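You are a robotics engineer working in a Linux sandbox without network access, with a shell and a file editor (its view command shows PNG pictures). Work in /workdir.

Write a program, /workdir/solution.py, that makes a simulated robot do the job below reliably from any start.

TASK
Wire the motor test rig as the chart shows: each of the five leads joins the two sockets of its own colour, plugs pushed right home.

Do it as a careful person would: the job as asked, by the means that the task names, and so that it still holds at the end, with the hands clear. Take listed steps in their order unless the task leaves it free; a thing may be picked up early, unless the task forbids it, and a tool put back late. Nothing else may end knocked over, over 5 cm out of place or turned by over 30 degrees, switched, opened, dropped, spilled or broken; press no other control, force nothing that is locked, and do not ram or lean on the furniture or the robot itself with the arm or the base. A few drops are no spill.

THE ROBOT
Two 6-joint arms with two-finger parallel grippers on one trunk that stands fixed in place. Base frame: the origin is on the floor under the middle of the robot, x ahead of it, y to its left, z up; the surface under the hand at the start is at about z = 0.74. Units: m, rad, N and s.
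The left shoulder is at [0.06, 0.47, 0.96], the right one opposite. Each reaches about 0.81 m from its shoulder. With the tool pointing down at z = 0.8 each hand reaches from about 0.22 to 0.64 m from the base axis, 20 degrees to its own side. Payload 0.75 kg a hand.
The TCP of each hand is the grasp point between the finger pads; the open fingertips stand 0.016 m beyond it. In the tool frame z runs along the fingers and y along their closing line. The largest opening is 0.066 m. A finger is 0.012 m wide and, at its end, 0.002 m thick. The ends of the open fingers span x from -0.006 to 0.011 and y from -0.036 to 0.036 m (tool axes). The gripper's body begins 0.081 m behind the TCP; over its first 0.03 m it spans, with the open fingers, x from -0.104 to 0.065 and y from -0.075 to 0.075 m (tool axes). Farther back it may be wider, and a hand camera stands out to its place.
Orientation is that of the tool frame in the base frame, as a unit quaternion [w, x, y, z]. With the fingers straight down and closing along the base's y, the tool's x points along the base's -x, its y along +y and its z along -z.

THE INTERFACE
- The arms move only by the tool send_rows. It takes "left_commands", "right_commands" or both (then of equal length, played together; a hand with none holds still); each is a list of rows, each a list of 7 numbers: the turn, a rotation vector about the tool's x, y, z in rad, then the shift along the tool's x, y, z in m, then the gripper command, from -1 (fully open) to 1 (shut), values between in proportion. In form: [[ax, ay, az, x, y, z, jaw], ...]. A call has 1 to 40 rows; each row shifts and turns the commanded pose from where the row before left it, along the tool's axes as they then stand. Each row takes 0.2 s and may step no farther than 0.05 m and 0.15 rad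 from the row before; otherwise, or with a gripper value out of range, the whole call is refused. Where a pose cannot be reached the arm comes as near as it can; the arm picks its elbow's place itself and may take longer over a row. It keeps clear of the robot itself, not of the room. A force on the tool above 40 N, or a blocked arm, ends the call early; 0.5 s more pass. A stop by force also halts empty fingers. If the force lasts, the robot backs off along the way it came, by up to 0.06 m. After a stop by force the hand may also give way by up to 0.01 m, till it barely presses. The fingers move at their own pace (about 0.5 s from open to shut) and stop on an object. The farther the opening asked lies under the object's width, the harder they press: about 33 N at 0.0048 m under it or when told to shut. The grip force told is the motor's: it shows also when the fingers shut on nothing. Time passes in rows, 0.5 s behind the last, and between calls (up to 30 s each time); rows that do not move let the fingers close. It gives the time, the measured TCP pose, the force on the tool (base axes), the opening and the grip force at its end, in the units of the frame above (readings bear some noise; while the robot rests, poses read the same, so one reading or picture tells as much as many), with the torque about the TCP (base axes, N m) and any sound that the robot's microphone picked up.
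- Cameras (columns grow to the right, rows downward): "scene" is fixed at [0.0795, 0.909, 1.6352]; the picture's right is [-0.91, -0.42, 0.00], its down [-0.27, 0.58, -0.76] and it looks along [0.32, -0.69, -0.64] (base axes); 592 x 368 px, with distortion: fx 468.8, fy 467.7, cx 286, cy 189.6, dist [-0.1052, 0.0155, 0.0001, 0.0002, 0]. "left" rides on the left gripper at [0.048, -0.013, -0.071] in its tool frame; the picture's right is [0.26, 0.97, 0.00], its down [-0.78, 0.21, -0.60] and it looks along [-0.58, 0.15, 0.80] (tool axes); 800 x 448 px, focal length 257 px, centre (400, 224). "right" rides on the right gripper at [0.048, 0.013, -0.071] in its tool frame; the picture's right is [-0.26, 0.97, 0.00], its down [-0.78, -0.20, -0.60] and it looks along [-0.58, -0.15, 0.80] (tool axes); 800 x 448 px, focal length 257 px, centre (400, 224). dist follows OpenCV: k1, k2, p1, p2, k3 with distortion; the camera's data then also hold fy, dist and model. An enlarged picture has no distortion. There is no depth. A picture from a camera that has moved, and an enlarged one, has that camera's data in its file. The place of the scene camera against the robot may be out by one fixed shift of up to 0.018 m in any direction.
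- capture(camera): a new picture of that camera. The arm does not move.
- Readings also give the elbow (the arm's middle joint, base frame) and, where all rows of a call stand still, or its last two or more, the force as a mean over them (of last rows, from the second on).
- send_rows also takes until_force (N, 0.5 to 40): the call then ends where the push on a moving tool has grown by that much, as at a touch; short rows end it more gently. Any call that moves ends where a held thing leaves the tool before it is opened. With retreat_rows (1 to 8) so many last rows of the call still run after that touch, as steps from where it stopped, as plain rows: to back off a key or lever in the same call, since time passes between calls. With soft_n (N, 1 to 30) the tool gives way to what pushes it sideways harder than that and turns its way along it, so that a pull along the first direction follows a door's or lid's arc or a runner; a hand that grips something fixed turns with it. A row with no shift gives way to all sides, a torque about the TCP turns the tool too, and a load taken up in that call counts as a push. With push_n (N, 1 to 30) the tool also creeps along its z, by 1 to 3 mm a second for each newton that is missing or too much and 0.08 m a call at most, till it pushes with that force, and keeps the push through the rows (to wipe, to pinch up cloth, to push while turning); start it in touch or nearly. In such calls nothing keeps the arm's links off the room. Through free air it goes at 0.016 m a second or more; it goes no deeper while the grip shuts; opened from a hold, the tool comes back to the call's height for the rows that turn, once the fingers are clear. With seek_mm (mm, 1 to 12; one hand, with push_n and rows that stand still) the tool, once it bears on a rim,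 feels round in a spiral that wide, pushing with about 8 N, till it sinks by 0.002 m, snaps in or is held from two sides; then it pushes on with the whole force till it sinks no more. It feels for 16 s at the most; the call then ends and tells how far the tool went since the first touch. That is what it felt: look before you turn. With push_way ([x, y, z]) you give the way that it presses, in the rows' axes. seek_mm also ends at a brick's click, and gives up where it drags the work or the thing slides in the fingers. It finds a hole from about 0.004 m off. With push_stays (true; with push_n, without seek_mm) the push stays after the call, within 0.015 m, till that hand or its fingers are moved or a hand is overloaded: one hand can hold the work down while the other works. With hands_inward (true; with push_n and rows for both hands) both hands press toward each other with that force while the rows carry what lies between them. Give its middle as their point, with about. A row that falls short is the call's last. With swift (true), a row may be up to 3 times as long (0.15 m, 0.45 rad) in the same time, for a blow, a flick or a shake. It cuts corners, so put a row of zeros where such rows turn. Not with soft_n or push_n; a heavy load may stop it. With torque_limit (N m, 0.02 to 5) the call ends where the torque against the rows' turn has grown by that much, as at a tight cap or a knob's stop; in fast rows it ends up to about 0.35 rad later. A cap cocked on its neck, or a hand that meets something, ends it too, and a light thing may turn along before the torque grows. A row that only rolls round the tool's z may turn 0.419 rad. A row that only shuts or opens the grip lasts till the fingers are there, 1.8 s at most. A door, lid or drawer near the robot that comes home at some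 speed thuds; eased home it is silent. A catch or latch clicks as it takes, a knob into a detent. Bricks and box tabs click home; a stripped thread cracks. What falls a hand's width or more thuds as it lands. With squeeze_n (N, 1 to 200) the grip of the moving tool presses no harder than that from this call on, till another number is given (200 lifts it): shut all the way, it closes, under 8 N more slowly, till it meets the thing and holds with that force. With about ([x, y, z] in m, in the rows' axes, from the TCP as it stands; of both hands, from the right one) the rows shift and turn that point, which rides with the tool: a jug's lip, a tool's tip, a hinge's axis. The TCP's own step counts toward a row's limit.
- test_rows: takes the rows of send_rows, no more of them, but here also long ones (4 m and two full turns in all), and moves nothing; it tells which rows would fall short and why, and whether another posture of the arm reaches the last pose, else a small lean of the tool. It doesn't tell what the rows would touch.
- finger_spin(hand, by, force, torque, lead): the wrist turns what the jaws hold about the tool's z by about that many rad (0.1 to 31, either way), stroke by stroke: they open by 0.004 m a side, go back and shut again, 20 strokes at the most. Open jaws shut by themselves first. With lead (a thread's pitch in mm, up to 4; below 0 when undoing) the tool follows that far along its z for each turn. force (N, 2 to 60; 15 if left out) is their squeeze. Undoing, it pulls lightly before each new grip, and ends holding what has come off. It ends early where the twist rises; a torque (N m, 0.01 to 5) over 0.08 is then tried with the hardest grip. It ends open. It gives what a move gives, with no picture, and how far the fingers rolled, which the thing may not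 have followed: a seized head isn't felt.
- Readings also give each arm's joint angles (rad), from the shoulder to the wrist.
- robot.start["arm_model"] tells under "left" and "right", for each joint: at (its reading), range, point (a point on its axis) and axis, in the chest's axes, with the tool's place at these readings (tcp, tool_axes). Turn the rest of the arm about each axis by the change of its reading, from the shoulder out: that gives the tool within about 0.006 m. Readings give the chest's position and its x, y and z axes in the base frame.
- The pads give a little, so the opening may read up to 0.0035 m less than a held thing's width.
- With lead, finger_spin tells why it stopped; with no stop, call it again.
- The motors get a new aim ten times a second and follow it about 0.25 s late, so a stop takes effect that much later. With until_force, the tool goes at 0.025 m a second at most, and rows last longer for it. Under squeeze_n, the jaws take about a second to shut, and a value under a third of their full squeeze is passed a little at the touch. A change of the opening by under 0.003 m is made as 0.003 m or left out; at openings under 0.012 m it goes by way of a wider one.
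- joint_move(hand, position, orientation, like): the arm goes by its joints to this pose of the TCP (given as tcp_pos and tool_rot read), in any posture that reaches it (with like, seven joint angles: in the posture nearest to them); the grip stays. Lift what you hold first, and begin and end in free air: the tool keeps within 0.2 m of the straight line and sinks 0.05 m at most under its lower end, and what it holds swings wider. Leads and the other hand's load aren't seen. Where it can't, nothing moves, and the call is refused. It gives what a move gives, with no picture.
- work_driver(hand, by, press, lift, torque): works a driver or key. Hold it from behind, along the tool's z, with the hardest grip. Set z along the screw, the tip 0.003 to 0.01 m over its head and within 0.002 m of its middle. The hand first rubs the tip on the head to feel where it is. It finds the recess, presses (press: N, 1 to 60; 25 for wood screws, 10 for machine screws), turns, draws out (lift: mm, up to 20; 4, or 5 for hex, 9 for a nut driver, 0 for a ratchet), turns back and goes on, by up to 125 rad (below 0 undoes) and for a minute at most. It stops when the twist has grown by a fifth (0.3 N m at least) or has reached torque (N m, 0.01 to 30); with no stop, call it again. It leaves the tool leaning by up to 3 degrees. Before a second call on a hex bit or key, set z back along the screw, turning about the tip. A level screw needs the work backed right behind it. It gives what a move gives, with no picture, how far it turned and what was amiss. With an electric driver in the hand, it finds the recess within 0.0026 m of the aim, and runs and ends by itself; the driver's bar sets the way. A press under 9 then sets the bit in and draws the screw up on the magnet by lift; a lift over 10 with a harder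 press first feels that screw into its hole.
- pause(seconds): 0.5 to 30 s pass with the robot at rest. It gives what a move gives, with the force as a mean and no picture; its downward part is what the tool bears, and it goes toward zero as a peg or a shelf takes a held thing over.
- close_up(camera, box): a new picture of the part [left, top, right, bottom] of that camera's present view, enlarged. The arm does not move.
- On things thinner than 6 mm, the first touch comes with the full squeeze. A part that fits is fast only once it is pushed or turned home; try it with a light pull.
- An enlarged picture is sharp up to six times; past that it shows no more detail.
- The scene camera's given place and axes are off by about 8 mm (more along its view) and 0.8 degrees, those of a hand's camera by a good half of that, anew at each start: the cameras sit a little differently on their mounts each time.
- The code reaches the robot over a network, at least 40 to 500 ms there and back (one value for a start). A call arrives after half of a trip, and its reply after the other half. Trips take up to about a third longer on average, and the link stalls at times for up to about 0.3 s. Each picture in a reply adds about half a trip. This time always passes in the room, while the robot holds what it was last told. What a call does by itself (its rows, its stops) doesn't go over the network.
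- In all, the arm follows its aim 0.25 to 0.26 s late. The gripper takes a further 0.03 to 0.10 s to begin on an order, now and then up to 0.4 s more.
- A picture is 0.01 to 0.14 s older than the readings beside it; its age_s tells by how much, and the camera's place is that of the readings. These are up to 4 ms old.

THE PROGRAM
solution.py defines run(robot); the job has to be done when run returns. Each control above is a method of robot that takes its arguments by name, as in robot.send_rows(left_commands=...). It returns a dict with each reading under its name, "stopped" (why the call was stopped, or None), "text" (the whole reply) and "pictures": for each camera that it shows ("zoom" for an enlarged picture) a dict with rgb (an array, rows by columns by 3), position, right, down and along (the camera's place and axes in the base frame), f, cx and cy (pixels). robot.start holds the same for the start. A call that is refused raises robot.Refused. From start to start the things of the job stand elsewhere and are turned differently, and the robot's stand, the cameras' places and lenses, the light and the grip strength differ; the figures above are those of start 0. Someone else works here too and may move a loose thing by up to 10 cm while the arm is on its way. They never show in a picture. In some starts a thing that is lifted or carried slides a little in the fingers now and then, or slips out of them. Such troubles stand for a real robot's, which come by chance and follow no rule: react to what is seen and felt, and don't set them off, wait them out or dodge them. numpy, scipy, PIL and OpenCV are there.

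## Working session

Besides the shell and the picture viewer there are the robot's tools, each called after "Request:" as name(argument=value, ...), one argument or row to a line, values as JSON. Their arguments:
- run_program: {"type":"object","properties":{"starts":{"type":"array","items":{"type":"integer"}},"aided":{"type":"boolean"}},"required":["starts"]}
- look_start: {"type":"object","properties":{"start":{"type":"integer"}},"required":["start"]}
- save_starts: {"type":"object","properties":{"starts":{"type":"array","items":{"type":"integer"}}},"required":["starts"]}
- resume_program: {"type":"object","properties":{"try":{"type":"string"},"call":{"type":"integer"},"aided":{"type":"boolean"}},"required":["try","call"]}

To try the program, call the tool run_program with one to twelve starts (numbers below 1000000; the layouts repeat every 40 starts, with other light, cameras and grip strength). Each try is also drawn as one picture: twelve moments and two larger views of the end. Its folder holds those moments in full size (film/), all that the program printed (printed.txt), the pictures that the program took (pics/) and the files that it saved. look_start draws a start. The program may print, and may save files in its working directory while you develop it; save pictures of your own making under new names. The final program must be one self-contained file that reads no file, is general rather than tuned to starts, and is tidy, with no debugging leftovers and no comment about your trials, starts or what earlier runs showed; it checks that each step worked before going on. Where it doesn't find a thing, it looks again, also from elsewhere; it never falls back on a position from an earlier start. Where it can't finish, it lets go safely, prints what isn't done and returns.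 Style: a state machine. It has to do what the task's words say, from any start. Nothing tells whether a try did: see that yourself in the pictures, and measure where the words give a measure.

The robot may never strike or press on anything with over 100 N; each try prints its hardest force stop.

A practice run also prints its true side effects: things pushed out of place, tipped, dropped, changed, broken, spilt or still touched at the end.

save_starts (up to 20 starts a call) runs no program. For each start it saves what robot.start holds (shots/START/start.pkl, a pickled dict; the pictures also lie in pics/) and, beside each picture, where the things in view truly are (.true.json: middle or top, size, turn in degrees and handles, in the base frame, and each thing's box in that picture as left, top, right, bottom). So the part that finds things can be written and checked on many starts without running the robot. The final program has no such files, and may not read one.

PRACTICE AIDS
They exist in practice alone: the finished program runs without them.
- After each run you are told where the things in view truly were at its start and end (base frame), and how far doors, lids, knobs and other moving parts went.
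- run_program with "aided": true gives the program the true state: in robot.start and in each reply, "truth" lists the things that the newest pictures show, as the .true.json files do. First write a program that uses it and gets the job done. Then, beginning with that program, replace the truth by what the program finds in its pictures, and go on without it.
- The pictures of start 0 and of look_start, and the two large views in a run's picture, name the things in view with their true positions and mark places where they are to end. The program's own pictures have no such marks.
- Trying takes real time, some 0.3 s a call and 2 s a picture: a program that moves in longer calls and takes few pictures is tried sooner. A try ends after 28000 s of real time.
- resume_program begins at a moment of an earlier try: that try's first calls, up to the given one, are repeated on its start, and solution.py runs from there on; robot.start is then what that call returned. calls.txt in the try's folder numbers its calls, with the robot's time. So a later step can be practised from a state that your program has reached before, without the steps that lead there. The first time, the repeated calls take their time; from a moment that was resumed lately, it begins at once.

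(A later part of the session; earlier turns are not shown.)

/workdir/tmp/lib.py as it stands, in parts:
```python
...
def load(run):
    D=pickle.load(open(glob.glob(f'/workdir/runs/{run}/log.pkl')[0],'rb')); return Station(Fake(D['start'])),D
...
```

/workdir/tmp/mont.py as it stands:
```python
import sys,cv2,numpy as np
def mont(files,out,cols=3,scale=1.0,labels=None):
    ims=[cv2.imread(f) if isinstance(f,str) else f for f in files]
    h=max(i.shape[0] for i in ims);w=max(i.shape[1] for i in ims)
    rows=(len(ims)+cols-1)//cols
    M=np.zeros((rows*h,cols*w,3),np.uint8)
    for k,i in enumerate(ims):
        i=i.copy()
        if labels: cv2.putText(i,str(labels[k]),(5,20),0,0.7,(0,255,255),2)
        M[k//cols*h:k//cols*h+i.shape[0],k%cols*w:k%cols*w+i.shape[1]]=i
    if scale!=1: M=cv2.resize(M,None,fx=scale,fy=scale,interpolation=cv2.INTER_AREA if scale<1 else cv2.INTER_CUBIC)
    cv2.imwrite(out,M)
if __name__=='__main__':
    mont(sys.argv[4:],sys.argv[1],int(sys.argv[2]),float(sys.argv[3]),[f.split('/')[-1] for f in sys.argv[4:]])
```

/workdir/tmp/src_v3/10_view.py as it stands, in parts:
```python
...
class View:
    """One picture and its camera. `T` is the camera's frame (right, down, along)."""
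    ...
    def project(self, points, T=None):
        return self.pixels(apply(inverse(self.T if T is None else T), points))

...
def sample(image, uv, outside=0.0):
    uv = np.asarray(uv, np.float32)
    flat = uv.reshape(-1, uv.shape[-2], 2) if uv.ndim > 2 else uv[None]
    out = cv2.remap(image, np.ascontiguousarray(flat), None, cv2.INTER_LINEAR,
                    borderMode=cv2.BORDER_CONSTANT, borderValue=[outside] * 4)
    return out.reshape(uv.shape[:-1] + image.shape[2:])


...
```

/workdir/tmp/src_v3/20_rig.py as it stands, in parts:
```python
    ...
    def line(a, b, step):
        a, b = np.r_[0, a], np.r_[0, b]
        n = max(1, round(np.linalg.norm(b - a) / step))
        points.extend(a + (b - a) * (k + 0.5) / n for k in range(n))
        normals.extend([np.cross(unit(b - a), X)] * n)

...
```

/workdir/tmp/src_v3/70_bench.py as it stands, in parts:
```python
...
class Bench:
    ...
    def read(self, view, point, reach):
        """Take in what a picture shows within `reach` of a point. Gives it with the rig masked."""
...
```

```bash
cd /workdir && cat src/60_plan.py src/20_rig.py src/90_run.py
```

```text
# ---------------------------------------------------------------- choosing how to take a plug

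NARROW = 0.018
HEEL = np.array([0.009, 0, 0.015])
BACKS = (0.019, 0.023, 0.016, 0.027)
HOVER = 0.05
RUN_UP = 0.06
FREE_FRONT = BODY_FRONT + 0.085
TILTS = np.array([22, 27, 17, 32, 12]) * DEG
ROLLS = np.array([0, 8, -8, 16, -16, 24, -24, 32, -32]) * DEG
NEVER = 1e3
HAND_POINTS = skeleton(finger_solids(NARROW) + PALM, 0.016)
HAND_MARGINS = 0.001 + 0.06 * np.linalg.norm(HAND_POINTS - PAD, axis=1)


def rolled(roll):
    return frame(rot(X * roll))


def grip_on(tilt, roll, back=BACKS[0]):
    """The tool's frame in a lying plug's: the fingertips reach down to the bench, `back` behind the shoulder."""
    R = tool_axes(0, tilt)
    depth = (PLUG_RADIUS - (PLUG_RADIUS + 0.002) * abs(np.sin(roll))) / np.cos(roll)
    return rolled(roll) @ frame(R, np.array([-back, 0, -depth]) - R @ HEEL)


def pinch_on(point, heading, tilt):
    """The tool's frame with the fingertips down on the bench, at either side of a point of a cord."""
    R = tool_axes(heading, tilt)
    return frame(R, point - CORD_RADIUS * Z - R @ HEEL)


class Planner:
    """Rates the ways to hold a plug by the arm's reach and by the hand's room beside the rig."""

    def __init__(self, station):
        self.station = station

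    def above(self, pose, height):
        """A pose raised by a height; near the rig it also draws away from the panels."""
        near = pose[0, 3] > self.station.rig[0, 3] - 0.05
        return shifted(pose, [-0.5 * near * max(0, height - 0.012), 0, height])

    def room(self, tool, socket=None):
        """How much more room the hand has than it needs, against the rig and the plugs in it."""
        solids = np.array(RIG_SOLIDS + [seated_solid(k) for k in self.station.seated if k != socket])
        points = apply(inverse(self.station.rig) @ tool, HAND_POINTS)
        near = points[:, 0] > -0.07
        outside = np.maximum(solids.min(1) * [1, 1, 0] - Z - points[near, None], points[near, None] - solids.max(1))
        distance = np.linalg.norm(np.maximum(outside, 0), axis=2) + np.minimum(outside.max(2), 0)
        above = (points[:, 2] + SOCKET_HEIGHT - HAND_MARGINS)[HAND_POINTS[:, 2] < -0.02]
        return min(np.min(distance.min(1) - HAND_MARGINS[near], initial=0.02), above.min())

    def strain(self, arm, tool, before, socket=None):
        """The cost of a pose that the hand comes to from `before`."""
        ease = min(arm.ease(tool), arm.ease(before))
        room = self.room(tool, socket) if ease > 0.08 else -1
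        if room < -0.006:
            return NEVER
        return 8 * max(0, 0.4 - ease) + 150 * max(0, 0.003 - room) + 2000 * max(0, -room)

    def best_roll(self, rate, weight):
        best = (NEVER, 0.0)
        for roll in ROLLS:
            if weight * roll ** 2 < best[0]:
                best = min(best, (weight * roll ** 2 + rate(roll), roll))
        return best

    def pick(self, arm, plug, tilt):
        """The cost and the roll for taking a lying plug. Where the wrist would have to turn it the long way
        round, the cord would wind about the fingers."""
        reach = np.arctan2(*(plug - arm.real.base)[1::-1, 3])
        winds = abs(reach + (heading_of(plug) - reach + np.pi) % (2 * np.pi) - np.pi) > 170 * DEG

        def rate(roll):
            tool = plug @ grip_on(tilt, roll)
            return 8 * winds + self.strain(arm, tool, self.above(tool, HOVER))
        return self.best_roll(rate, 15)

    def seat(self, arm, k, held):
        """The cost and the roll for putting a plug, held at `held` in the tool's frame, into socket `k`."""
        def rate(roll):
            tool = self.station.socket(k) @ rolled(roll) @ inverse(held)
            return self.strain(arm, tool, shifted(tool, [-RUN_UP, 0, 0.045]), k)
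        return self.best_roll(rate, 4)

    def seat_costs(self, k):
        return np.array([[self.seat(arm, k, inverse(grip_on(tilt, 0)))[0] + 20 * (tilt - TILTS[0]) ** 2
                          for tilt in TILTS] for arm in self.station.arms.values()])

    def pick_costs(self, plug):
        return np.array([[self.pick(arm, plug, tilt)[0] for tilt in TILTS] for arm in self.station.arms.values()])

    def hold(self, costs):
        """The cheapest of a table of costs: (cost, arm, tilt)."""
        hand, tilt = np.unravel_index(costs.argmin(), costs.shape)
        return costs.min(), self.station.arms[HANDS[hand]], TILTS[tilt]

    def trapped(self, points, k):
        """Whether a plug for socket `k` at these points would catch on a finished lead."""
        local = apply(inverse(self.station.rig), points)
        return sum(traps(colour, local, k) for colour in COLOURS if not self.station.open_sockets(colour)) > 0

    def awkward(self, points, k):
        """What it costs later if the plug for socket `k` lies at these points."""
        x, y, _ = apply(inverse(self.station.rig), points).T
        beyond = [x + 0.09, FREE_FRONT - points[..., 0], abs(y + 0.015) - 0.33]
        return 100 * np.maximum(beyond, 0).sum(0) + 4 * self.trapped(points, k)

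    def hauls(self, point, ends, views):
        """The places to which a point of a cord may be drawn, and their costs. `ends` are the lead's plugs,
        as (middle, length of cord up to it, socket); the first is to be moved."""
        station = self.station
        goals = box(station.rig[0, 3] - np.arange(0.07, 0.35, 0.03), station.rig[1, 3] + np.arange(-0.37, 0.35, 0.03), point[2:])
        corners = np.where([True, False, False], goals, point)
        ways = np.vstack([np.linspace(point + 0 * goals, corners, 6), np.linspace(corners, goals, 8)])
        costs = 4 * np.linalg.norm(goals - point, axis=1)
        for n, (middle, length, k) in enumerate(ends):
            if k in station.seated:
                taut = np.linalg.norm(ways - middle, axis=2).max(0) - max(length - 0.06, np.linalg.norm(point - middle))
                costs += NEVER * (taut > 0.005)
            else:
                places = trailed(middle, ways, length)
                costs += self.awkward(places, k) + 4 * clutter(views, SOCKETS[k][0], places, 0.025)
                costs += 8 * np.maximum(unit(goals - places + 1e-6)[:, 0] - 0.6, 0) * (places != middle).any(1)
                costs += 100 * np.maximum(0.05 * (n == 0) - np.linalg.norm(places - middle, axis=1), 0)
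        return goals, costs

    def fetch(self, cord, costs, ends, views):
        """How to draw a plug to a better place by its cord, whose points have these costs: (arm, pinch, goal).
        `ends` are the lead's plugs, as (middle, length of cord from it to each point, socket)."""
        choices, best = [], (NEVER / 2, None)
        for i in np.nonzero(costs < NEVER)[0]:
            goals, hauls = self.hauls(cord[i], [(middle, lengths[i], k) for middle, lengths, k in ends], views)
            choices.append((costs[i] + hauls.min(), i, goals, costs[i] + hauls))
        for least, i, goals, totals in sorted(choices, key=lambda choice: choice[0]):
            along = np.arctan2(*(cord[i + 1] - cord[i - 1])[1::-1])
            for askew, tilt, back, arm in itertools.product(
                    (0, 25, -25, 50, -50), (15, 28, 40), (0, 180), self.station.arms.values()):
                cost = 0.0008 * (askew ** 2 + (tilt - 15) ** 2)
                if least + cost < best[0]:
                    pinch = pinch_on(cord[i], along + (askew + back) * DEG, tilt * DEG)
                    cost += self.strain(arm, pinch, self.above(pinch, HOVER))
                for j in np.argsort(totals)[:40]:
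                    if totals[j] + cost >= best[0]:
                        break
                    goal = shifted(pinch, goals[j] - cord[i])
                    if arm.ease(goal) > 0.15 and self.room(goal) > 0.003:
                        best = (totals[j] + cost, (arm, pinch, goal))
        trace("  fetch cost", round(best[0], 1), "least", round(min([c[0] for c in choices] + [NEVER]), 1), len(choices))
        return best[1]

    def resting_place(self, arm, k, others):
        """Where this arm can lay down its plug so that it can be taken on to socket `k`: the plug's frame."""
        seat_costs, best = self.seat_costs(k), (NEVER, None)
        mates = [self.station.socket(m)[:3, 3] for m in self.station.seated if SOCKETS[m][0] == SOCKETS[k][0]]
        for back, y, heading in itertools.product((0.1, 0.14, 0.18), np.arange(-0.36, 0.33, 0.04), (-45, 0, 45)):
            plug = self.station.rig @ plug_frame([-back, y, PLUG_RADIUS - SOCKET_HEIGHT], heading * DEG)
            tool, middle = plug @ grip_on(TILTS[0], 0), middle_of(plug)
            cost = 5 * np.linalg.norm(tool[:3, 3] - arm.pose[:3, 3]) + 0.5 * gap(tool, arm.pose)[1]
            cost += sum(100 * max(0, 0.06 - np.linalg.norm(middle_of(other) - middle)) for other in others)
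            cost += sum(100 * max(0, np.linalg.norm(mate - 0.04 * X - middle) - CORD + 0.08) for mate in mates) + self.awkward(middle, k)
            if cost + seat_costs.min() < best[0]:
                cost += self.strain(arm, tool, self.above(tool, HOVER))
            if cost + seat_costs.min() < best[0]:
                cost += (self.pick_costs(plug) + seat_costs).min()
                best = min(best, (cost, plug), key=lambda choice: choice[0])
        return best[1]


# ---------------------------------------------------------------- the rig

# The rig's frame has its origin in the middle socket, x into the panels, y to the left and z up.
SOCKETS = [("red", "+", 0.205), ("black", "-", 0.164), ("black", "-", 0.082), ("red", "+", 0.041),
           ("blue", "A", 0.0), ("yellow", "B", -0.041), ("green", "C", -0.082),
           ("yellow", "B", -0.169), ("green", "C", -0.210), ("blue", "A", -0.251)]
COLOURS = ("black", "red", "yellow", "green", "blue")
SUPPLY = ("black", "red")
SOCKET_POINTS = np.array([[0, y, 0] for _, _, y in SOCKETS])
SOCKET_PITCH = 0.041
SOCKET_RADIUS = 0.0096
SOCKET_HEIGHT = 0.038
PANELS = [(0.1331, 0.2355), (-0.1114, 0.1114), (-0.2812, -0.1382)]
PANEL_TOP, PANEL_FOOT = 0.0283, -0.0275
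RIG_SOLIDS = [box((-0.003, 0.10), (-0.305, 0.26), (-0.038, -0.027)), box((0, 0.095), (-0.283, 0.237), (-0.03, 0.03)),
              box((0.02, 0.075), (-0.06, 0.06), (0.03, 0.05)), box((0.02, 0.075), (-0.255, -0.175), (0.03, 0.07))]
# Outlines of the labels over the sockets, as (y, z) in mm.
LABELS = {
    "-": [(4.0, 23.7), (4.0, 20.5), (-3.4, 20.5), (-3.4, 23.7)],
    "+": [(1.2, 23.8), (1.2, 20.5), (4.4, 20.5), (4.4, 18.7), (1.2, 18.7), (1.2, 15.5), (-0.7, 15.5), (-0.7, 18.7),
          (-3.9, 18.7), (-3.9, 20.5), (-0.7, 20.5), (-0.7, 23.8)],
    "A": [(1.5, 23.6), (4.7, 14.5), (3.0, 14.5), (2.2, 16.8), (-1.4, 16.8), (-2.2, 14.5), (-4.0, 14.5), (-0.7, 23.6)],
    "B": [(4.1, 23.6), (4.1, 14.4), (-1.2, 14.4), (-3.1, 15.2), (-4.0, 16.9), (-3.4, 18.6), (-2.2, 19.3),
          (-3.4, 20.8), (-3.2, 22.5), (-1.0, 23.6)],
    "C": [(1.3, 23.8), (3.4, 22.6), (4.5, 20.1), (4.3, 17.0), (2.6, 14.9), (0.2, 14.2), (-2.4, 14.8), (-4.0, 16.8),
          (-2.6, 17.4), (-1.2, 15.9), (1.3, 16.0), (2.6, 17.7), (2.6, 20.4), (1.2, 22.3), (-1.1, 22.3), (-2.6, 21.0),
          (-3.9, 21.4), (-3.0, 23.0), (-1.3, 23.7)],
}


def rig_edges():
    """Points on the printed edges and the borders of the panels, with normals from white to dark."""
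    points, normals = [], []

    def line(a, b, step):
        a, b = np.r_[0, a], np.r_[0, b]
        n = max(1, round(np.linalg.norm(b - a) / step))
        points.extend(a + (b - a) * (k + 0.5) / n for k in range(n))
        normals.extend([np.cross(unit(b - a), X)] * n)

    for _, label, y in SOCKETS:
        for a in np.linspace(0, 2 * np.pi, 32, endpoint=False):
            outward = np.array([0, np.cos(a), np.sin(a)])
            points.append(Y * y + SOCKET_RADIUS * outward)
            normals.append(-outward)
        corners = np.array(LABELS[label]) / 1000 + (y, 0)
        for a, b in zip(corners, np.roll(corners, -1, axis=0)):
            line(a, b, 0.002)
    for right, left in PANELS:
        corners = np.array([(right, PANEL_FOOT), (left, PANEL_FOOT), (left, PANEL_TOP), (right, PANEL_TOP)])
        for a, b in zip(corners, np.roll(corners, -1, axis=0)):
            line(a, b, 0.004)
    return np.array(points), np.array(normals)


RIG_POINTS, RIG_NORMALS = rig_edges()


def rig_outline(view, rig, T=None):
    uv = view.project(apply(rig, RIG_POINTS), T)
    normal = normals_of(uv, view.project(apply(rig, RIG_POINTS + 1e-4 * np.cross(X, RIG_NORMALS)), T))
    outward = view.project(apply(rig, RIG_POINTS + 1e-4 * RIG_NORMALS), T) - uv
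    return uv, normal * np.sign((normal * outward).sum(1))[:, None]


def socket_spots(view):
    """Small round spots of the leads' colours: (colour, pixel)."""
    hue, saturation, value = cv2.split(cv2.cvtColor(cv2.GaussianBlur(view.rgb, (0, 0), 0.8), cv2.COLOR_RGB2HSV))
    spots = []
    for colour, middle, span in (("red", 0, 25), ("yellow", 55, 20), ("green", 135, 35), ("blue", 220, 25)):
        mask = (abs((hue - middle + 180) % 360 - 180) < span) & (saturation > 0.38) & (value > 0.15) & (view.free > 0)
        for contour in cv2.findContours(mask.astype(np.uint8), cv2.RETR_EXTERNAL, cv2.CHAIN_APPROX_NONE)[0]:
            if 10 <= len(contour) <= 250:
                middle_px, (short, long), _ = cv2.fitEllipse(contour)
                if short > 0.3 * long and abs(cv2.contourArea(contour) / (np.pi * short * long / 4) - 1) < 0.15:
                    spots.append((colour, middle_px))
    return spots


def search_rig(view, height):
    """Find the row of sockets anywhere in a picture. Gives the rig's frame and the camera's, or None."""
    spots = socket_spots(view)
    if len(spots) < 5:
        return None
    pixels = np.array([uv for _, uv in spots])
    places = view.cast(pixels, height)
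    alike = np.array([[colour == socket[0] for colour, _ in spots] for socket in SOCKETS])
    best = (4.5, None)

    def frames(x):
        return frame(rot(Z * x[8]), [x[6], x[7], height]), view.T @ nudge(x)

    def sockets(x):
        rig, T = frames(x)
        return view.project(apply(rig, SOCKET_POINTS), T)

    for (a, i), (b, j) in itertools.combinations(zip(*np.nonzero(alike)), 2):
        apart = (places[i] - places[j]) / max(SOCKET_POINTS[a, 1] - SOCKET_POINTS[b, 1], 1e-6)
        if not 2 <= b - a <= 5 or abs(apart[1] - 1) > 0.25 or abs(apart[0]) > 0.35:
            continue
        prior = np.r_[np.zeros(6), (places[i] - SOCKET_POINTS[a])[:2], 0]
        x, these, those = prior, [a, b], [i, j]
        for tolerance in (0.35, 0.2, 0.08):
            x, _ = refine(lambda x: (sockets(x)[these] - pixels[those]).ravel() / (6 * tolerance), x,
                          [0.05] * 3 + [0.008] * 3 + [0.2, 0.2, 0.03], prior, rounds=3)
            uv = sockets(x)
            pitch = np.linalg.norm(np.gradient(uv, SOCKET_POINTS[:, 1], axis=0), axis=1) * SOCKET_PITCH
            miss = np.where(alike, np.linalg.norm(uv[:, None] - pixels, axis=2) / pitch[:, None], 9)
            these = np.nonzero(miss.min(1) < tolerance)[0]
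            those = miss.argmin(1)[these]
            if len(these) < 3:
                break
        merit = len(these) - np.linalg.norm(x[:3]) * 5
        if len(these) >= 5 and merit > best[0]:
            best = (merit, frames(x))
    return best[1]


def slide_to_rig(view, rig, reach):
    """Turn the camera so that the rig's outline lies best on the picture, within `reach` metres."""
    white = view.channel("white")
    uv, _ = rig_outline(view, rig)
    seen = sample(view.free, uv) > 0.5
    if seen.sum() < 40:
        return
    middle = apply(rig, RIG_POINTS[seen].mean(0))
    scale = view.scale(middle)
    step = max(1.0, 0.0008 * scale)
    light = cv2.GaussianBlur(cv2.dilate(white, np.ones((2 * int(0.012 * scale) + 1,) * 2)), (0, 0), 0.004 * scale)
    image = cv2.GaussianBlur(white / (light + 0.05), (0, 0), step)
    span = np.arange(-np.ceil(reach * scale / step), np.ceil(reach * scale / step) + 1) * step
    shifts = np.stack(np.meshgrid(span, span), -1).reshape(-1, 1, 2)
    axis, best = unit(middle - view.T[:3, 3]), (-np.inf, None)
    for roll in np.arange(-round(reach / 0.008), round(reach / 0.008) + 1) * 1.5 * DEG:
        T = frame(rot(axis * roll) @ view.T[:3, :3], view.T[:3, 3])
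        uv, normal = (a[seen][::2] for a in rig_outline(view, rig, T))
        fall = sample(image, shifts + uv - 1.5 * step * normal, np.nan) - sample(image, shifts + uv + 1.5 * step * normal, np.nan)
        merit = np.nan_to_num(np.clip(fall, -0.3, 0.3)).mean(1)
        if merit.max() > best[0]:
            best = (merit.max(), T, shifts[merit.argmax(), 0])
    _, view.T, shift = best
    pixel = view.project(middle)
    turn = np.cross(unit(view.rays(pixel + shift)), unit(view.rays(pixel)))
    view.T = frame(rot(turn) @ view.T[:3, :3], view.T[:3, 3])


def fit_rig(view, rig, reach=0.008, spread=(0.03, 0.006)):
    """Correct a picture's camera by the rig in it. Gives the covariance of the camera's frame,
    or None, with the camera left as it was, where the rig isn't seen well."""
    guess, world = view.T, apply(rig, RIG_POINTS)
    if apply(inverse(rig), guess[:3, 3])[0] > -0.02:
        return None
    if reach:
        slide_to_rig(view, rig, reach)
    start = inverse(guess) @ view.T
    x = np.r_[turn_of(start[:3, :3]), start[:3, 3]]
    depth = apply(inverse(guess), world)[:, 2]
    for near in (0.003, 0.002, 0.0012, 0.0007, 0.0005):
        uv, normal = rig_outline(view, rig)
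        seen = (sample(view.free, uv) > 0.5) & (depth > 0.02)
        if seen.sum() < 40:
            break
        pixels = max(2.0, near * view.f[0] / np.median(depth[seen]))
        offsets, found, visible = find_edges(view.channel("white"), view.free, uv, normal, pixels, 0.035)
        found &= seen
        target, noise = (uv + normal * offsets[:, None])[found], max(0.4, pixels / 5)
        if found.sum() < 30:
            break
        x, covariance = refine(
            lambda x: ((view.project(world[found], guess @ nudge(x)) - target) * normal[found]).sum(1) / noise,
            x, np.repeat(spread, 3), rounds=3)
        view.T = guess @ nudge(x)
    else:
        good = (found & (abs(offsets) < 0.35 * pixels)).sum()
        if good >= max(60, 0.65 * (visible & seen).sum()):
            return 4 * covariance
    view.T = guess
    return None


def run(robot):
    Job(robot).run()
```

```bash
cd /workdir && cat tmp/tr.sh; cat tmp/pv.py; cat tmp/m3.py; grep -n -m1 "361" runs/019_start22/trace.txt; sed -n '/^ *35[0-9]/,/^ *372/p' runs/019_start22/trace.txt | cut -c1-200 | head -70
```

```text
#!/bin/bash
# short trace of a run
grep -v '^\.' /workdir/runs/$1/trace.txt | grep -vE ' (sight|survey|scan) ' | sed -E 's/\[[0-9. ]*\]//; s/ +/ /g' | cut -c1-${2:-150}
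exec(open('/workdir/tmp/lib.py').read())
# pv.py RUN cols scale idx...   (idx: the last picture taken before that call number)
st,D=load(sys.argv[1]); P=[i for i,c in enumerate(D['log']) if c['reply'].get('pictures')]
sel=[max(p for p in P if p<=int(a)) for a in sys.argv[4:]]
if not sel: print(P)
else: mont([(255*(picture(D,i)['rgb'][::-1,::-1,::-1]/255.)**0.75).astype(np.uint8) for i in sel],'/workdir/tmp/o.png',int(sys.argv[2]),float(sys.argv[3]),sel)
exec(open('/workdir/tmp/lib.py').read())
st,D=load(sys.argv[1]); lo,hi=map(int,sys.argv[2].split('-'))
for i in range(lo,hi+1):
    c=D['log'][i]; r=c['reply']
    if c['name']!='send_rows': print(i,c['name']); continue
    h=list(c['args'])[0].split('_')[0]; rows=np.array(c['args'][h+'_commands'])
    print(i,h,len(rows),'tcp',mm(r[h+'_tcp_pos']),'cmd',mm(c['cmd'][h][:3,3]),'q',joints(r,h).round(2),'F',r[h+'_ft_force'],'w',r[h+'_gripper_width'],brief(r)[:100])
    if r['stopped']: print(rows[:6].round(3))
264:.361   saw red 346.8 283.2 81 0.96
354   push 4.4/16 9.0/19 10.7/26 11.2/22 15.0/26 on15.2/35 snap 14.9 -0.2 1.5
.354 RELEASE
357 sight 3.0 1.6 1.2 -0.5 0.6 -0.1
358 socket 0.98 0.89 1.0 0
.358 CHOOSE
.361   saw red 346.8 283.2 81 0.96
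.361   saw yellow 388.5 160.2 84 1.04
.361 CHOOSE
.361 TAKE
361 take yellow 388.5 160.2 84 -> 5 left 22 0  [0. 0. 0. 0.]
.364   saw black 369.2 156.7 16 0.32
.364   saw black 335.7 153.6 -176 0.29
.364   saw black 402.0 164.6 -168 0.29
.364   saw black 385.6 159.9 14 0.26
.364   saw black 442.4 173.1 -155 0.25
.364   saw yellow 388.4 159.6 84 0.92
364 buried
.364 CHOOSE
.366   saw black 337.9 113.0 -24 0.95
.366   saw black 294.3 129.9 5 0.31
.366   saw red 346.8 283.4 81 0.85
.366   saw yellow 388.6 160.3 84 1.05
.366 CHOOSE
.366 TAKE
366 take yellow 388.6 160.3 84 -> 5 left 22 0  [0. 0. 0. 0.]
.369   saw black 405.7 165.0 -168 0.32
.369   saw black 445.2 173.7 16 0.31
.369   saw black 386.4 159.2 18 0.29
.369   saw black 367.2 155.6 -177 0.26
.369   saw yellow 388.5 159.4 84 0.92
369 buried
.369 CHOOSE
.371   saw black 337.6 112.9 -24 0.96
.371   saw black 294.9 129.8 -175 0.37
.371   saw black 395.3 139.9 13 0.32
.371   saw red 346.5 283.1 81 0.85
.371   saw yellow 388.3 160.2 84 1.05
.371 CHOOSE
.371 TAKE
371 take yellow 388.3 160.2 84 -> 5 left 22 0  [0. 0. 0. 0.]
.374   saw black 405.6 164.9 -168 0.33
.374   saw black 445.1 173.6 16 0.32
.374   saw black 383.0 158.3 16 0.26
.374   saw black 362.4 147.6 5 0.25
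.374   saw black 347.0 153.6 -175 0.22
.374   saw yellow 388.5 159.3 84 0.92
374 buried
.374 CHOOSE
.376   saw black 337.9 113.3 -24 0.96
.376   saw black 292.5 130.0 -175 0.37
.376   saw red 346.8 283.8 81 0.85
.376   saw yellow 388.7 160.7 84 1.05
.376 CHOOSE
.376 TAKE
376 take yellow 388.7 160.7 84 -> 5 left 22 0  [0. 0. 0. 0.]
.379   saw black 401.3 164.5 -168 0.28
.379   saw black 380.9 159.2 16 0.27
.379   saw black 444.3 173.7 21 0.27
.379   saw black 359.1 148.0 5 0.24
.379   saw black 346.4 154.5 -175 0.23
.379   saw yellow 388.3 159.4 84 0.93
379 buried
.379 CHOOSE
.381   saw black 337.7 113.0 -24 0.96
.381   saw black 294.1 130.0 -175 0.36
.381   saw red 346.6 283.3 81 0.85
.381   saw yellow 388.4 160.4 84 1.05
.381 CHOOSE
.381 TAKE
381 take yellow 388.4 160.4 84 -> 5 left 22 0  [0. 0. 0. 0.]
```

```bash
cd /workdir && cat tmp/explib.py tmp/dev.py tmp/lib.py; ls runs/019_start22 | head; ls runs/019_start22/pics | wc -l
```

```text
import pickle,time
np.set_printoptions(precision=4,suppress=True,linewidth=200)
def reading_pose(r,h):
    q=r[h+'_tool_rot']; return frame(Rotation.from_quat(list(q[1:])+[q[0]]).as_matrix(),r[h+'_tcp_pos'])
def joints(r,h): return np.array(r[h+'_joint angles'])[[0,1,3,4,5,6]]
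def brief(r): return ' | '.join(l for l in r['text'].split('\n') if not l.startswith(('left_','right_','chest','clock')) and 'joints allow' not in l)
def mm(v): return ' '.join('%.1f'%(1000*x) for x in v)
REC=None
def trace(*a,level=0):
    if REC is None:
        if level<=globals().get('VERBOSE',-1): print(*a)
    else:
        with open('trace.txt','a') as f: print('%s%d'%('.'*level,len(REC.log)),*a,file=f)
class Rec:
    """records all calls"""
    def __init__(s,robot): s._r=robot; s.start=robot.start; s.Refused=robot.Refused; s.log=[]; s.st=None; s.truth=robot.start.get('truth')
    def __getattr__(s,n):
        f=getattr(s._r,n)
        def g(**k):
            r=f(**k); d=dict(r); st=s.st
            if r.get('truth'): s.truth=r['truth']
            e=dict(name=n,args=k,reply=d,cmd={h:a.command for h,a in st.arms.items()})
            if d.get('pictures'):
                d['pictures']={c:dict(p,rgb=cv2.imencode('.jpg',np.ascontiguousarray(p['rgb']),[cv2.IMWRITE_JPEG_QUALITY,97,cv2.IMWRITE_JPEG_SAMPLING_FACTOR,cv2.IMWRITE_JPEG_SAMPLING_FACTOR_444])[1]) for c,p in d['pictures'].items()}
                e['x']=st.calibration and st.calibration.x; e['cov']=st.calibration and st.calibration.covariance; e['seated']=set(st.seated)
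            if r.get('stopped') or 'out of reach' in r.get('text',''): trace('STOP',brief(r)[:300])
            s.log.append(e); return r
        return g
    def save(s): pickle.dump(dict(start=dict(s.start),log=s.log),open('log.pkl','wb'))
def true_plugs(truth):
    out=[]
    for t in truth:
        if t['name'].endswith('plug'):
            c=t['name'].split()[0]; ends=[e for l in truth if l['name']==c+' lead' for e in l['corners']]
            if not ends: continue
            e=min(ends,key=lambda e:np.linalg.norm(np.subtract(e,t['centre']))); d=np.subtract(t['centre'],e)
            hd=np.arctan2(d[1],d[0]); out.append((c,plug_frame(np.array(t['centre'])+0.011*unit(d*[1,1,0]),hd)))
    return out
def peek(station,arm):
    pass
def run(robot):
    global REC
    cv2.setNumThreads(1); t=time.time()
    REC=Rec(robot); job=Job(REC); REC.st=job.station
    try: job.run()
    finally:
        REC.save(); print('seated',len(job.station.seated),'picks',job.picks,'troubles',job.troubles,'real %.0f cpu %.0f'%(time.time()-t,time.process_time()))
import glob,sys,pickle,os,time
import numpy as np
for _f in sorted(glob.glob(os.environ.get('SRC','/workdir/src')+'/*.py'))+['/workdir/tmp/explib.py']:
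    exec(compile(open(_f).read(),_f,'exec'),globals())
sys.path.insert(0,'/workdir/tmp')
from mont import mont
class Fake:
    def __init__(s,start): s.start=start
def load(run):
    D=pickle.load(open(glob.glob(f'/workdir/runs/{run}/log.pkl')[0],'rb')); return Station(Fake(D['start'])),D
def picture(D,i):
    p=dict(list(D['log'][i]['reply']['pictures'].values())[0])
    if p['rgb'].ndim<3: p['rgb']=cv2.imdecode(p['rgb'],1)
    return p
def logview(st,D,i):
    c=D['log'][i]; a=st.arms[c['args']['camera']]
    r=[k['reply'] for k in D['log'][:i] if 'left_tcp_pos' in k['reply']][-1]
    for b in st.arms.values(): b.take(r)
    if c.get('x') is not None:
        st.calibration=Calibration(st.arms,np.eye(4)); st.calibration.x=c['x']; st.calibration.covariance=c['cov']; st.seated=set(c['seated'])
        for h,e in zip(HANDS,c['x'][4:].reshape(2,-1)): st.arms[h].real=st.arms[h].told.altered(np.r_[e,np.zeros(6)][:18])
    return a.view(picture(D,i)),a
def show(v,pts=(),mask=True):
    im=(np.clip(v.rgb,0,1)**0.7*255).astype(np.uint8)[:,:,::-1].copy()
    if mask: cv2.drawContours(im,cv2.findContours((v.free<.5).astype(np.uint8),cv2.RETR_LIST,cv2.CHAIN_APPROX_NONE)[0],-1,(255,0,255),1)
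    for uv,c in pts:
        for p in np.reshape(uv,(-1,2)):
            if np.all(np.abs(p)<5000): cv2.circle(im,(int(round(p[0]*16)),int(round(p[1]*16))),12,c,-1,cv2.LINE_AA,4)
    return im[::-1,::-1].copy()

def states(run):
    """call index -> (state name, last take line)"""
    out={}; 
    for l in open(f'/workdir/runs/{run}/trace.txt'):
        w=l.split()
        if len(w)==2 and w[0][0]=='.' and w[1].isupper(): out[int(w[0][1:])]=w[1]
    return out
def replay(run,upto=10**9):
    """yield (i,state,st,arm,view,truth) for each enlarged picture, with the calibration made anew"""
    st,D=load(run); S=states(run); state=None; st.D=D
    for i,c in enumerate(D['log'][:upto]):
        state=S.get(i,state)
        if 'left_tcp_pos' in c['reply']:
            for b in st.arms.values(): b.take(c['reply'])
        if c['name'] not in ('capture','close_up'): continue
        a=st.arms[c['args']['camera']]; st.seated=set(c['seated']); v=a.view(picture(D,i))
        if c['name']=='capture': st.seen=st.calibrate(v,a); st.ok=getattr(st,'ok',[])+[st.seen is not None]
        else: yield i,state,st,a,v,c['reply'].get('truth') or []
def true_rig(D):
    P=[]
    for c in D['log']:
        P+=[(t['name'].split()[0],t['centre']) for t in c['reply'].get('truth') or [] if t['name'].endswith('plug') and abs(t['centre'][2]-0.778)<0.0006]
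    x=np.median([p[0] for c,p in P]); ys=np.arange(-0.15,0.16,0.0005)
    m=[sum(min(0.003,min(abs(p[1]-y-s[2]) for s in SOCKETS if s[0]==c)) for c,p in P[::5]) for y in ys]
    return frame(p=[x+0.011,ys[np.argmin(m)],0.778])
calls.txt
film
film.png
log.pkl
pics
printed.txt
solution.py
trace.txt
378
```

```bash
cd /workdir && python3 tmp/pv.py 019_start22 2 0.8 364 366 361 371
```

```text
(no output)
```

View /workdir/tmp/o.png

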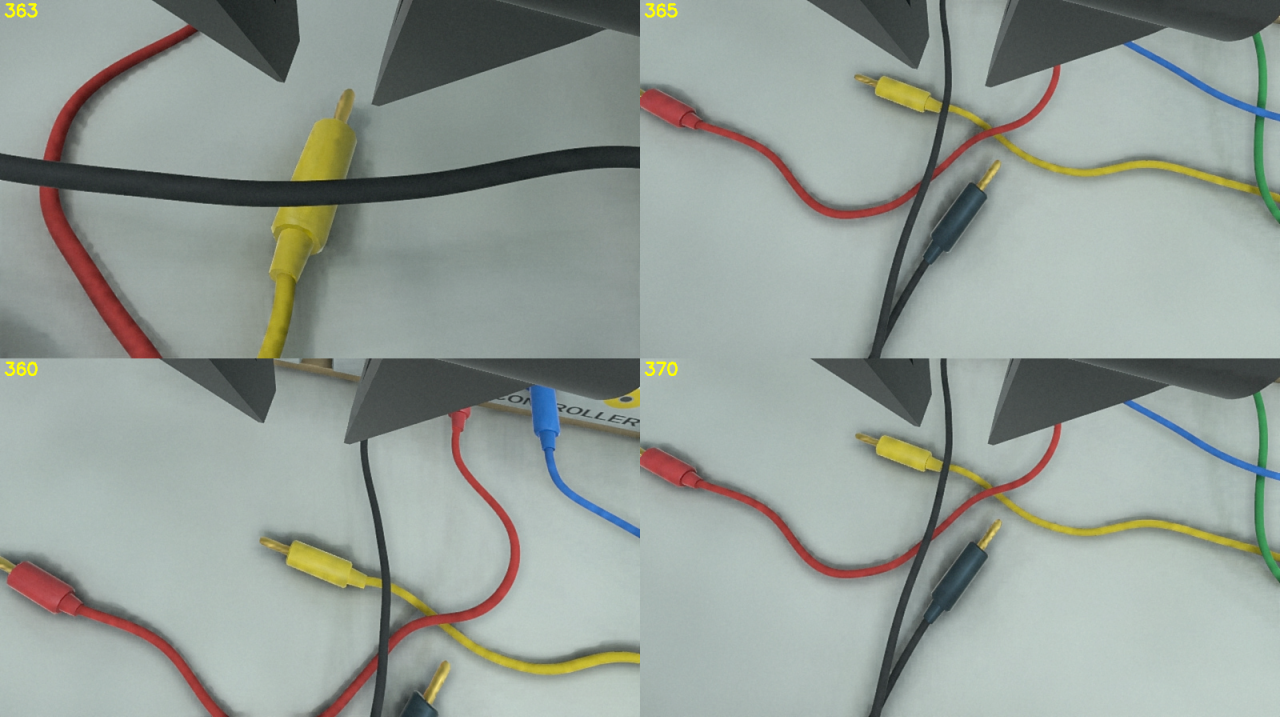

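```bash
cd /workdir && python3 tmp/pv.py 019_start18 3 0.6 719 723 728 747 553 568 && sed -n '/^709/,/^ *748/p' runs/019_start18/trace.txt | grep -v "black 0\.[0-4]" | cut -c1-160 | head -50
```

```text
709   grip 16 [0. 0. 0. 0.] off -0.1 -1.5 -0.2 w 0.01
.709 LIFT
709 STOP stops so far: 1, the hardest at 40 N | stopped in row 6 (right hand): the force on the tool passed its limit at 40 N (the readings are from after the s
.710 RECOVER
.717 CHOOSE
.717 SEARCH
717 search blue
.719   saw blue 363.0 -210.7 139 0.86
.719 CHOOSE
.719 TAKE
719 take blue 363.0 -210.7 139 -> 9 right 12 0  [0.04 0.04 0.04 0.02]
.722   saw blue 361.1 -208.1 149 0.63
722 gone
.722 CHOOSE
.722 SEARCH
722 search blue
.724   saw blue 362.9 -210.8 139 0.87
.724 CHOOSE
.724 TAKE
724 take blue 362.9 -210.8 139 -> 9 right 32 0  [0.05 0.05 0.05 0.02]
.727   saw blue 362.2 -208.1 148 0.58
.727   saw blue 398.5 -163.6 62 0.25
727 gone
.727 CHOOSE
.727 SEARCH
727 search blue
.729   saw blue 363.2 -210.6 139 0.85
.729 CHOOSE
.729 TAKE
729 take blue 363.2 -210.6 139 -> 9 right 22 0  [0.05 0.05 0.05 0.02]
.732   saw blue 360.4 -207.3 150 0.56
732 gone
.732 CHOOSE
.732 SEARCH
732 search blue
.734   saw blue 363.2 -210.7 139 0.86
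.734 CHOOSE
.734 TAKE
734 take blue 363.2 -210.7 139 -> 9 right 17 0  [0.05 0.05 0.05 0.02]
.737   saw blue 360.9 -207.7 150 0.61
737 gone
.737 CHOOSE
.737 SEARCH
737 search blue
.739   saw blue 363.1 -210.7 139 0.86
.739 CHOOSE
.739 TAKE
739 take blue 363.1 -210.7 139 -> 9 right 27 0  [0.04 0.04 0.04 0.02]
.742   saw blue 362.6 -208.2 148 0.56
742 gone
```

View /workdir/tmp/o.png

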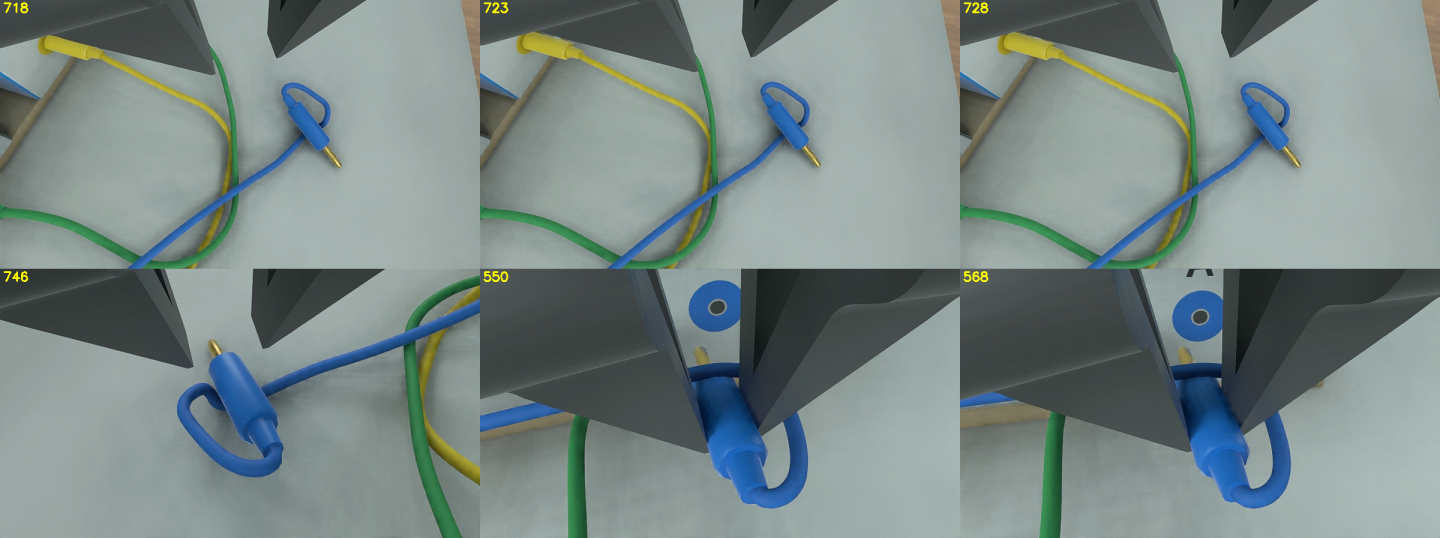

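```bash
cd /workdir && grep -n -E "fetch|pinch|drawn|search|gone" runs/019_start24/trace.txt | cut -c1-150 | head -30; python3 tmp/pv.py 019_start24 3 0.6 224 226 360 362 410 280
```

```text
110:158 search blue
118:166 fetch blue 543.6 -236.8
129:174   fetch cost 2.3 least 0.9 23
130:182   pinch right 425.6 -109.6 heading -35 tilt 15 off -0.2 0.4 -0.1 w 0.002 to 303.6 -37.2
131:184   drawn w 0.002
135:186 search blue
167:221 fetch blue None
170:228   fetch cost 2.1 least 2.1 16
171:236   pinch right 246.0 -65.7 heading 151 tilt 15 off -0.8 -2.0 -4.7 w 0.0 to 355.5 -242.1
172:238   drawn w 0.0
200:279 gone
203:279 search black
208:284 gone
211:284 search black
216:289 gone
219:289 search black
246:325 search blue
273:356 fetch blue None
275:363   fetch cost 0.9 least 0.9 16
276:371   pinch right 247.5 -131.1 heading 159 tilt 15 off -0.3 -1.0 -2.9 w 0.0 to 295.1 -212.7
277:373   drawn w 0.0
281:375 search blue
314:406 fetch blue None
317:413   fetch cost 0.8 least 0.8 15
318:421   pinch right 236.7 -238.8 heading -171 tilt 15 off -0.2 -0.9 -4.2 w 0.0 to 294.8 -305.2
319:423   drawn w 0.0
350:463 fetch yellow 461.9 171.4
359:470   fetch cost 1.3 least 1.1 23
360:479   pinch left 434.1 87.1 heading -90 tilt 28 off 0.6 -0.5 -2.2 w 0.0017 to 449.7 -35.4
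361:481   drawn w 0.0017
```

View /workdir/tmp/o.png

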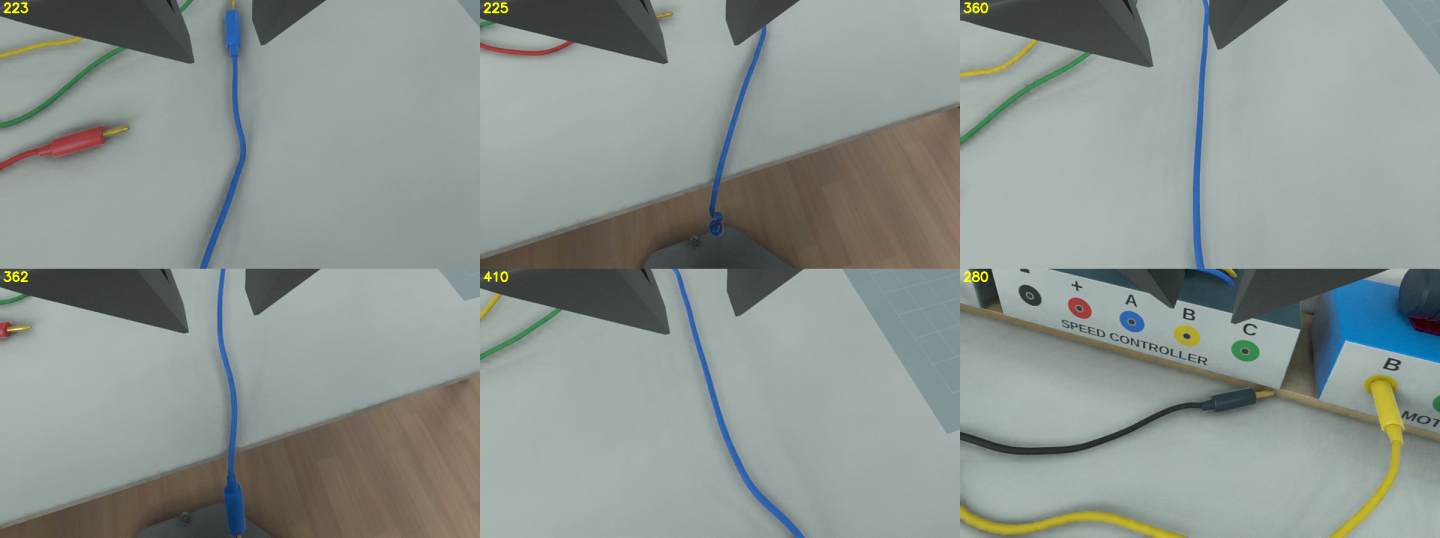

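```bash
cd /workdir && ls shots | head -50 | tr '\n' ' '; ls shots/0 shots/0/pics; python3 -c "
import json,glob
d=json.load(open(glob.glob('shots/0/pics/*scene.true.json')[0]))
for t in (d if isinstance(d,list) else d['things']): print({k:v for k,v in t.items() if k not in('box',)})
" | cut -c1-250
```

```text
0 1 10 11 12 13 14 15 16 17 18 19 2 20 21 22 23 24 25 26 27 28 29 3 4 5 6 7 8 9 shots/0:
pics
start.pkl

shots/0/pics:
000_left.json
000_left.png
000_left.true.json
000_right.json
000_right.png
000_right.true.json
000_scene.json
000_scene.png
000_scene.true.json
{'name': 'blue lead', 'centre': [0.299, 0.099, 0.742], 'corners': [[0.287, 0.242, 0.745], [0.312, -0.045, 0.745], [0.312, -0.045, 0.745], [0.287, 0.242, 0.745]], 'top_z': 0.745}
{'name': 'blue plug', 'centre': [0.285, 0.267, 0.745], 'size': [0.011, 0.011, 0.054], 'yaw': 6.0, 'tilt': 90, 'foot_top_z': [0.74, 0.751]}
{'name': 'blue plug', 'centre': [0.314, -0.07, 0.745], 'size': [0.011, 0.011, 0.054], 'yaw': 5.0, 'tilt': 90, 'foot_top_z': [0.74, 0.751]}
{'name': 'red lead', 'centre': [0.344, 0.046, 0.742], 'corners': [[0.328, 0.189, 0.745], [0.36, -0.097, 0.745], [0.36, -0.097, 0.745], [0.328, 0.189, 0.745]], 'top_z': 0.745}
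{'name': 'red plug', 'centre': [0.325, 0.214, 0.745], 'size': [0.011, 0.011, 0.054], 'yaw': -180.0, 'tilt': 90, 'foot_top_z': [0.74, 0.751]}
{'name': 'red plug', 'centre': [0.363, -0.122, 0.745], 'size': [0.011, 0.011, 0.054], 'yaw': -10.0, 'tilt': 90, 'foot_top_z': [0.74, 0.751]}
{'name': 'green lead', 'centre': [0.431, -0.106, 0.742], 'corners': [[0.424, 0.038, 0.745], [0.439, -0.249, 0.745], [0.439, -0.249, 0.745], [0.424, 0.038, 0.745]], 'top_z': 0.745}
{'name': 'green plug', 'centre': [0.422, 0.063, 0.745], 'size': [0.011, 0.011, 0.054], 'yaw': -177.0, 'tilt': 90, 'foot_top_z': [0.74, 0.751]}
{'name': 'green plug', 'centre': [0.44, -0.274, 0.745], 'size': [0.011, 0.011, 0.054], 'yaw': 4.0, 'tilt': 90, 'foot_top_z': [0.74, 0.751]}
{'name': 'black lead', 'centre': [0.453, 0.155, 0.742], 'corners': [[0.408, 0.291, 0.745], [0.5, 0.019, 0.745], [0.5, 0.019, 0.745], [0.408, 0.291, 0.745]], 'top_z': 0.745}
{'name': 'black plug', 'centre': [0.4, 0.315, 0.745], 'size': [0.011, 0.011, 0.054], 'yaw': -162.0, 'tilt': 90, 'foot_top_z': [0.74, 0.751]}
{'name': 'black plug', 'centre': [0.508, -0.005, 0.745], 'size': [0.011, 0.011, 0.054], 'yaw': 20.0, 'tilt': 90, 'foot_top_z': [0.74, 0.751]}
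{'name': 'yellow lead', 'centre': [0.435, 0.052, 0.742], 'corners': [[0.409, 0.194, 0.745], [0.461, -0.09, 0.745], [0.461, -0.09, 0.745], [0.409, 0.194, 0.745]], 'top_z': 0.745}
{'name': 'yellow plug', 'centre': [0.404, 0.218, 0.745], 'size': [0.011, 0.011, 0.054], 'yaw': -171.0, 'tilt': 90, 'foot_top_z': [0.74, 0.751]}
{'name': 'yellow plug', 'centre': [0.466, -0.114, 0.745], 'size': [0.011, 0.011, 0.054], 'yaw': 47.0, 'tilt': 90, 'foot_top_z': [0.74, 0.751]}
{'name': 'scrap tray', 'centre': [0.5, -0.425, 0.751], 'size': [0.1, 0.1, 0.022], 'yaw': -90.0, 'tilt': 0, 'foot_top_z': [0.74, 0.762]}
```

```bash
cd /workdir && cat > tmp/e1.py <<'E'
exec(open('/workdir/tmp/lib.py').read())
import json
ims=[];lab=[]
for s in (24,18,0,4,5,9,13,20,22,23,26,29):
    S=pickle.load(open(f'/workdir/shots/{s}/start.pkl','rb'))
    v=View(S['pictures']['scene'])
    xs=np.arange(0.75,0.1,-0.002); ys=np.arange(0.6,-0.6,-0.002)
    P=np.stack(np.broadcast_arrays(xs[:,None],ys,0.74),-1)
    im=(sample(v.rgb,v.project(P))**0.75*255).astype(np.uint8)[:,:,::-1].copy()
    for x in (0.2,0.25,0.3,0.5):
        r=int((0.75-x)/0.002); cv2.line(im,(0,r),(40,r),(0,0,255),1); cv2.line(im,(560,r),(600,r),(0,0,255),1)
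    ims.append(im);lab.append(s)
mont(ims,'/workdir/tmp/o.png',3,0.8,lab)
E
python3 tmp/e1.py
```

```text
(no output)
```

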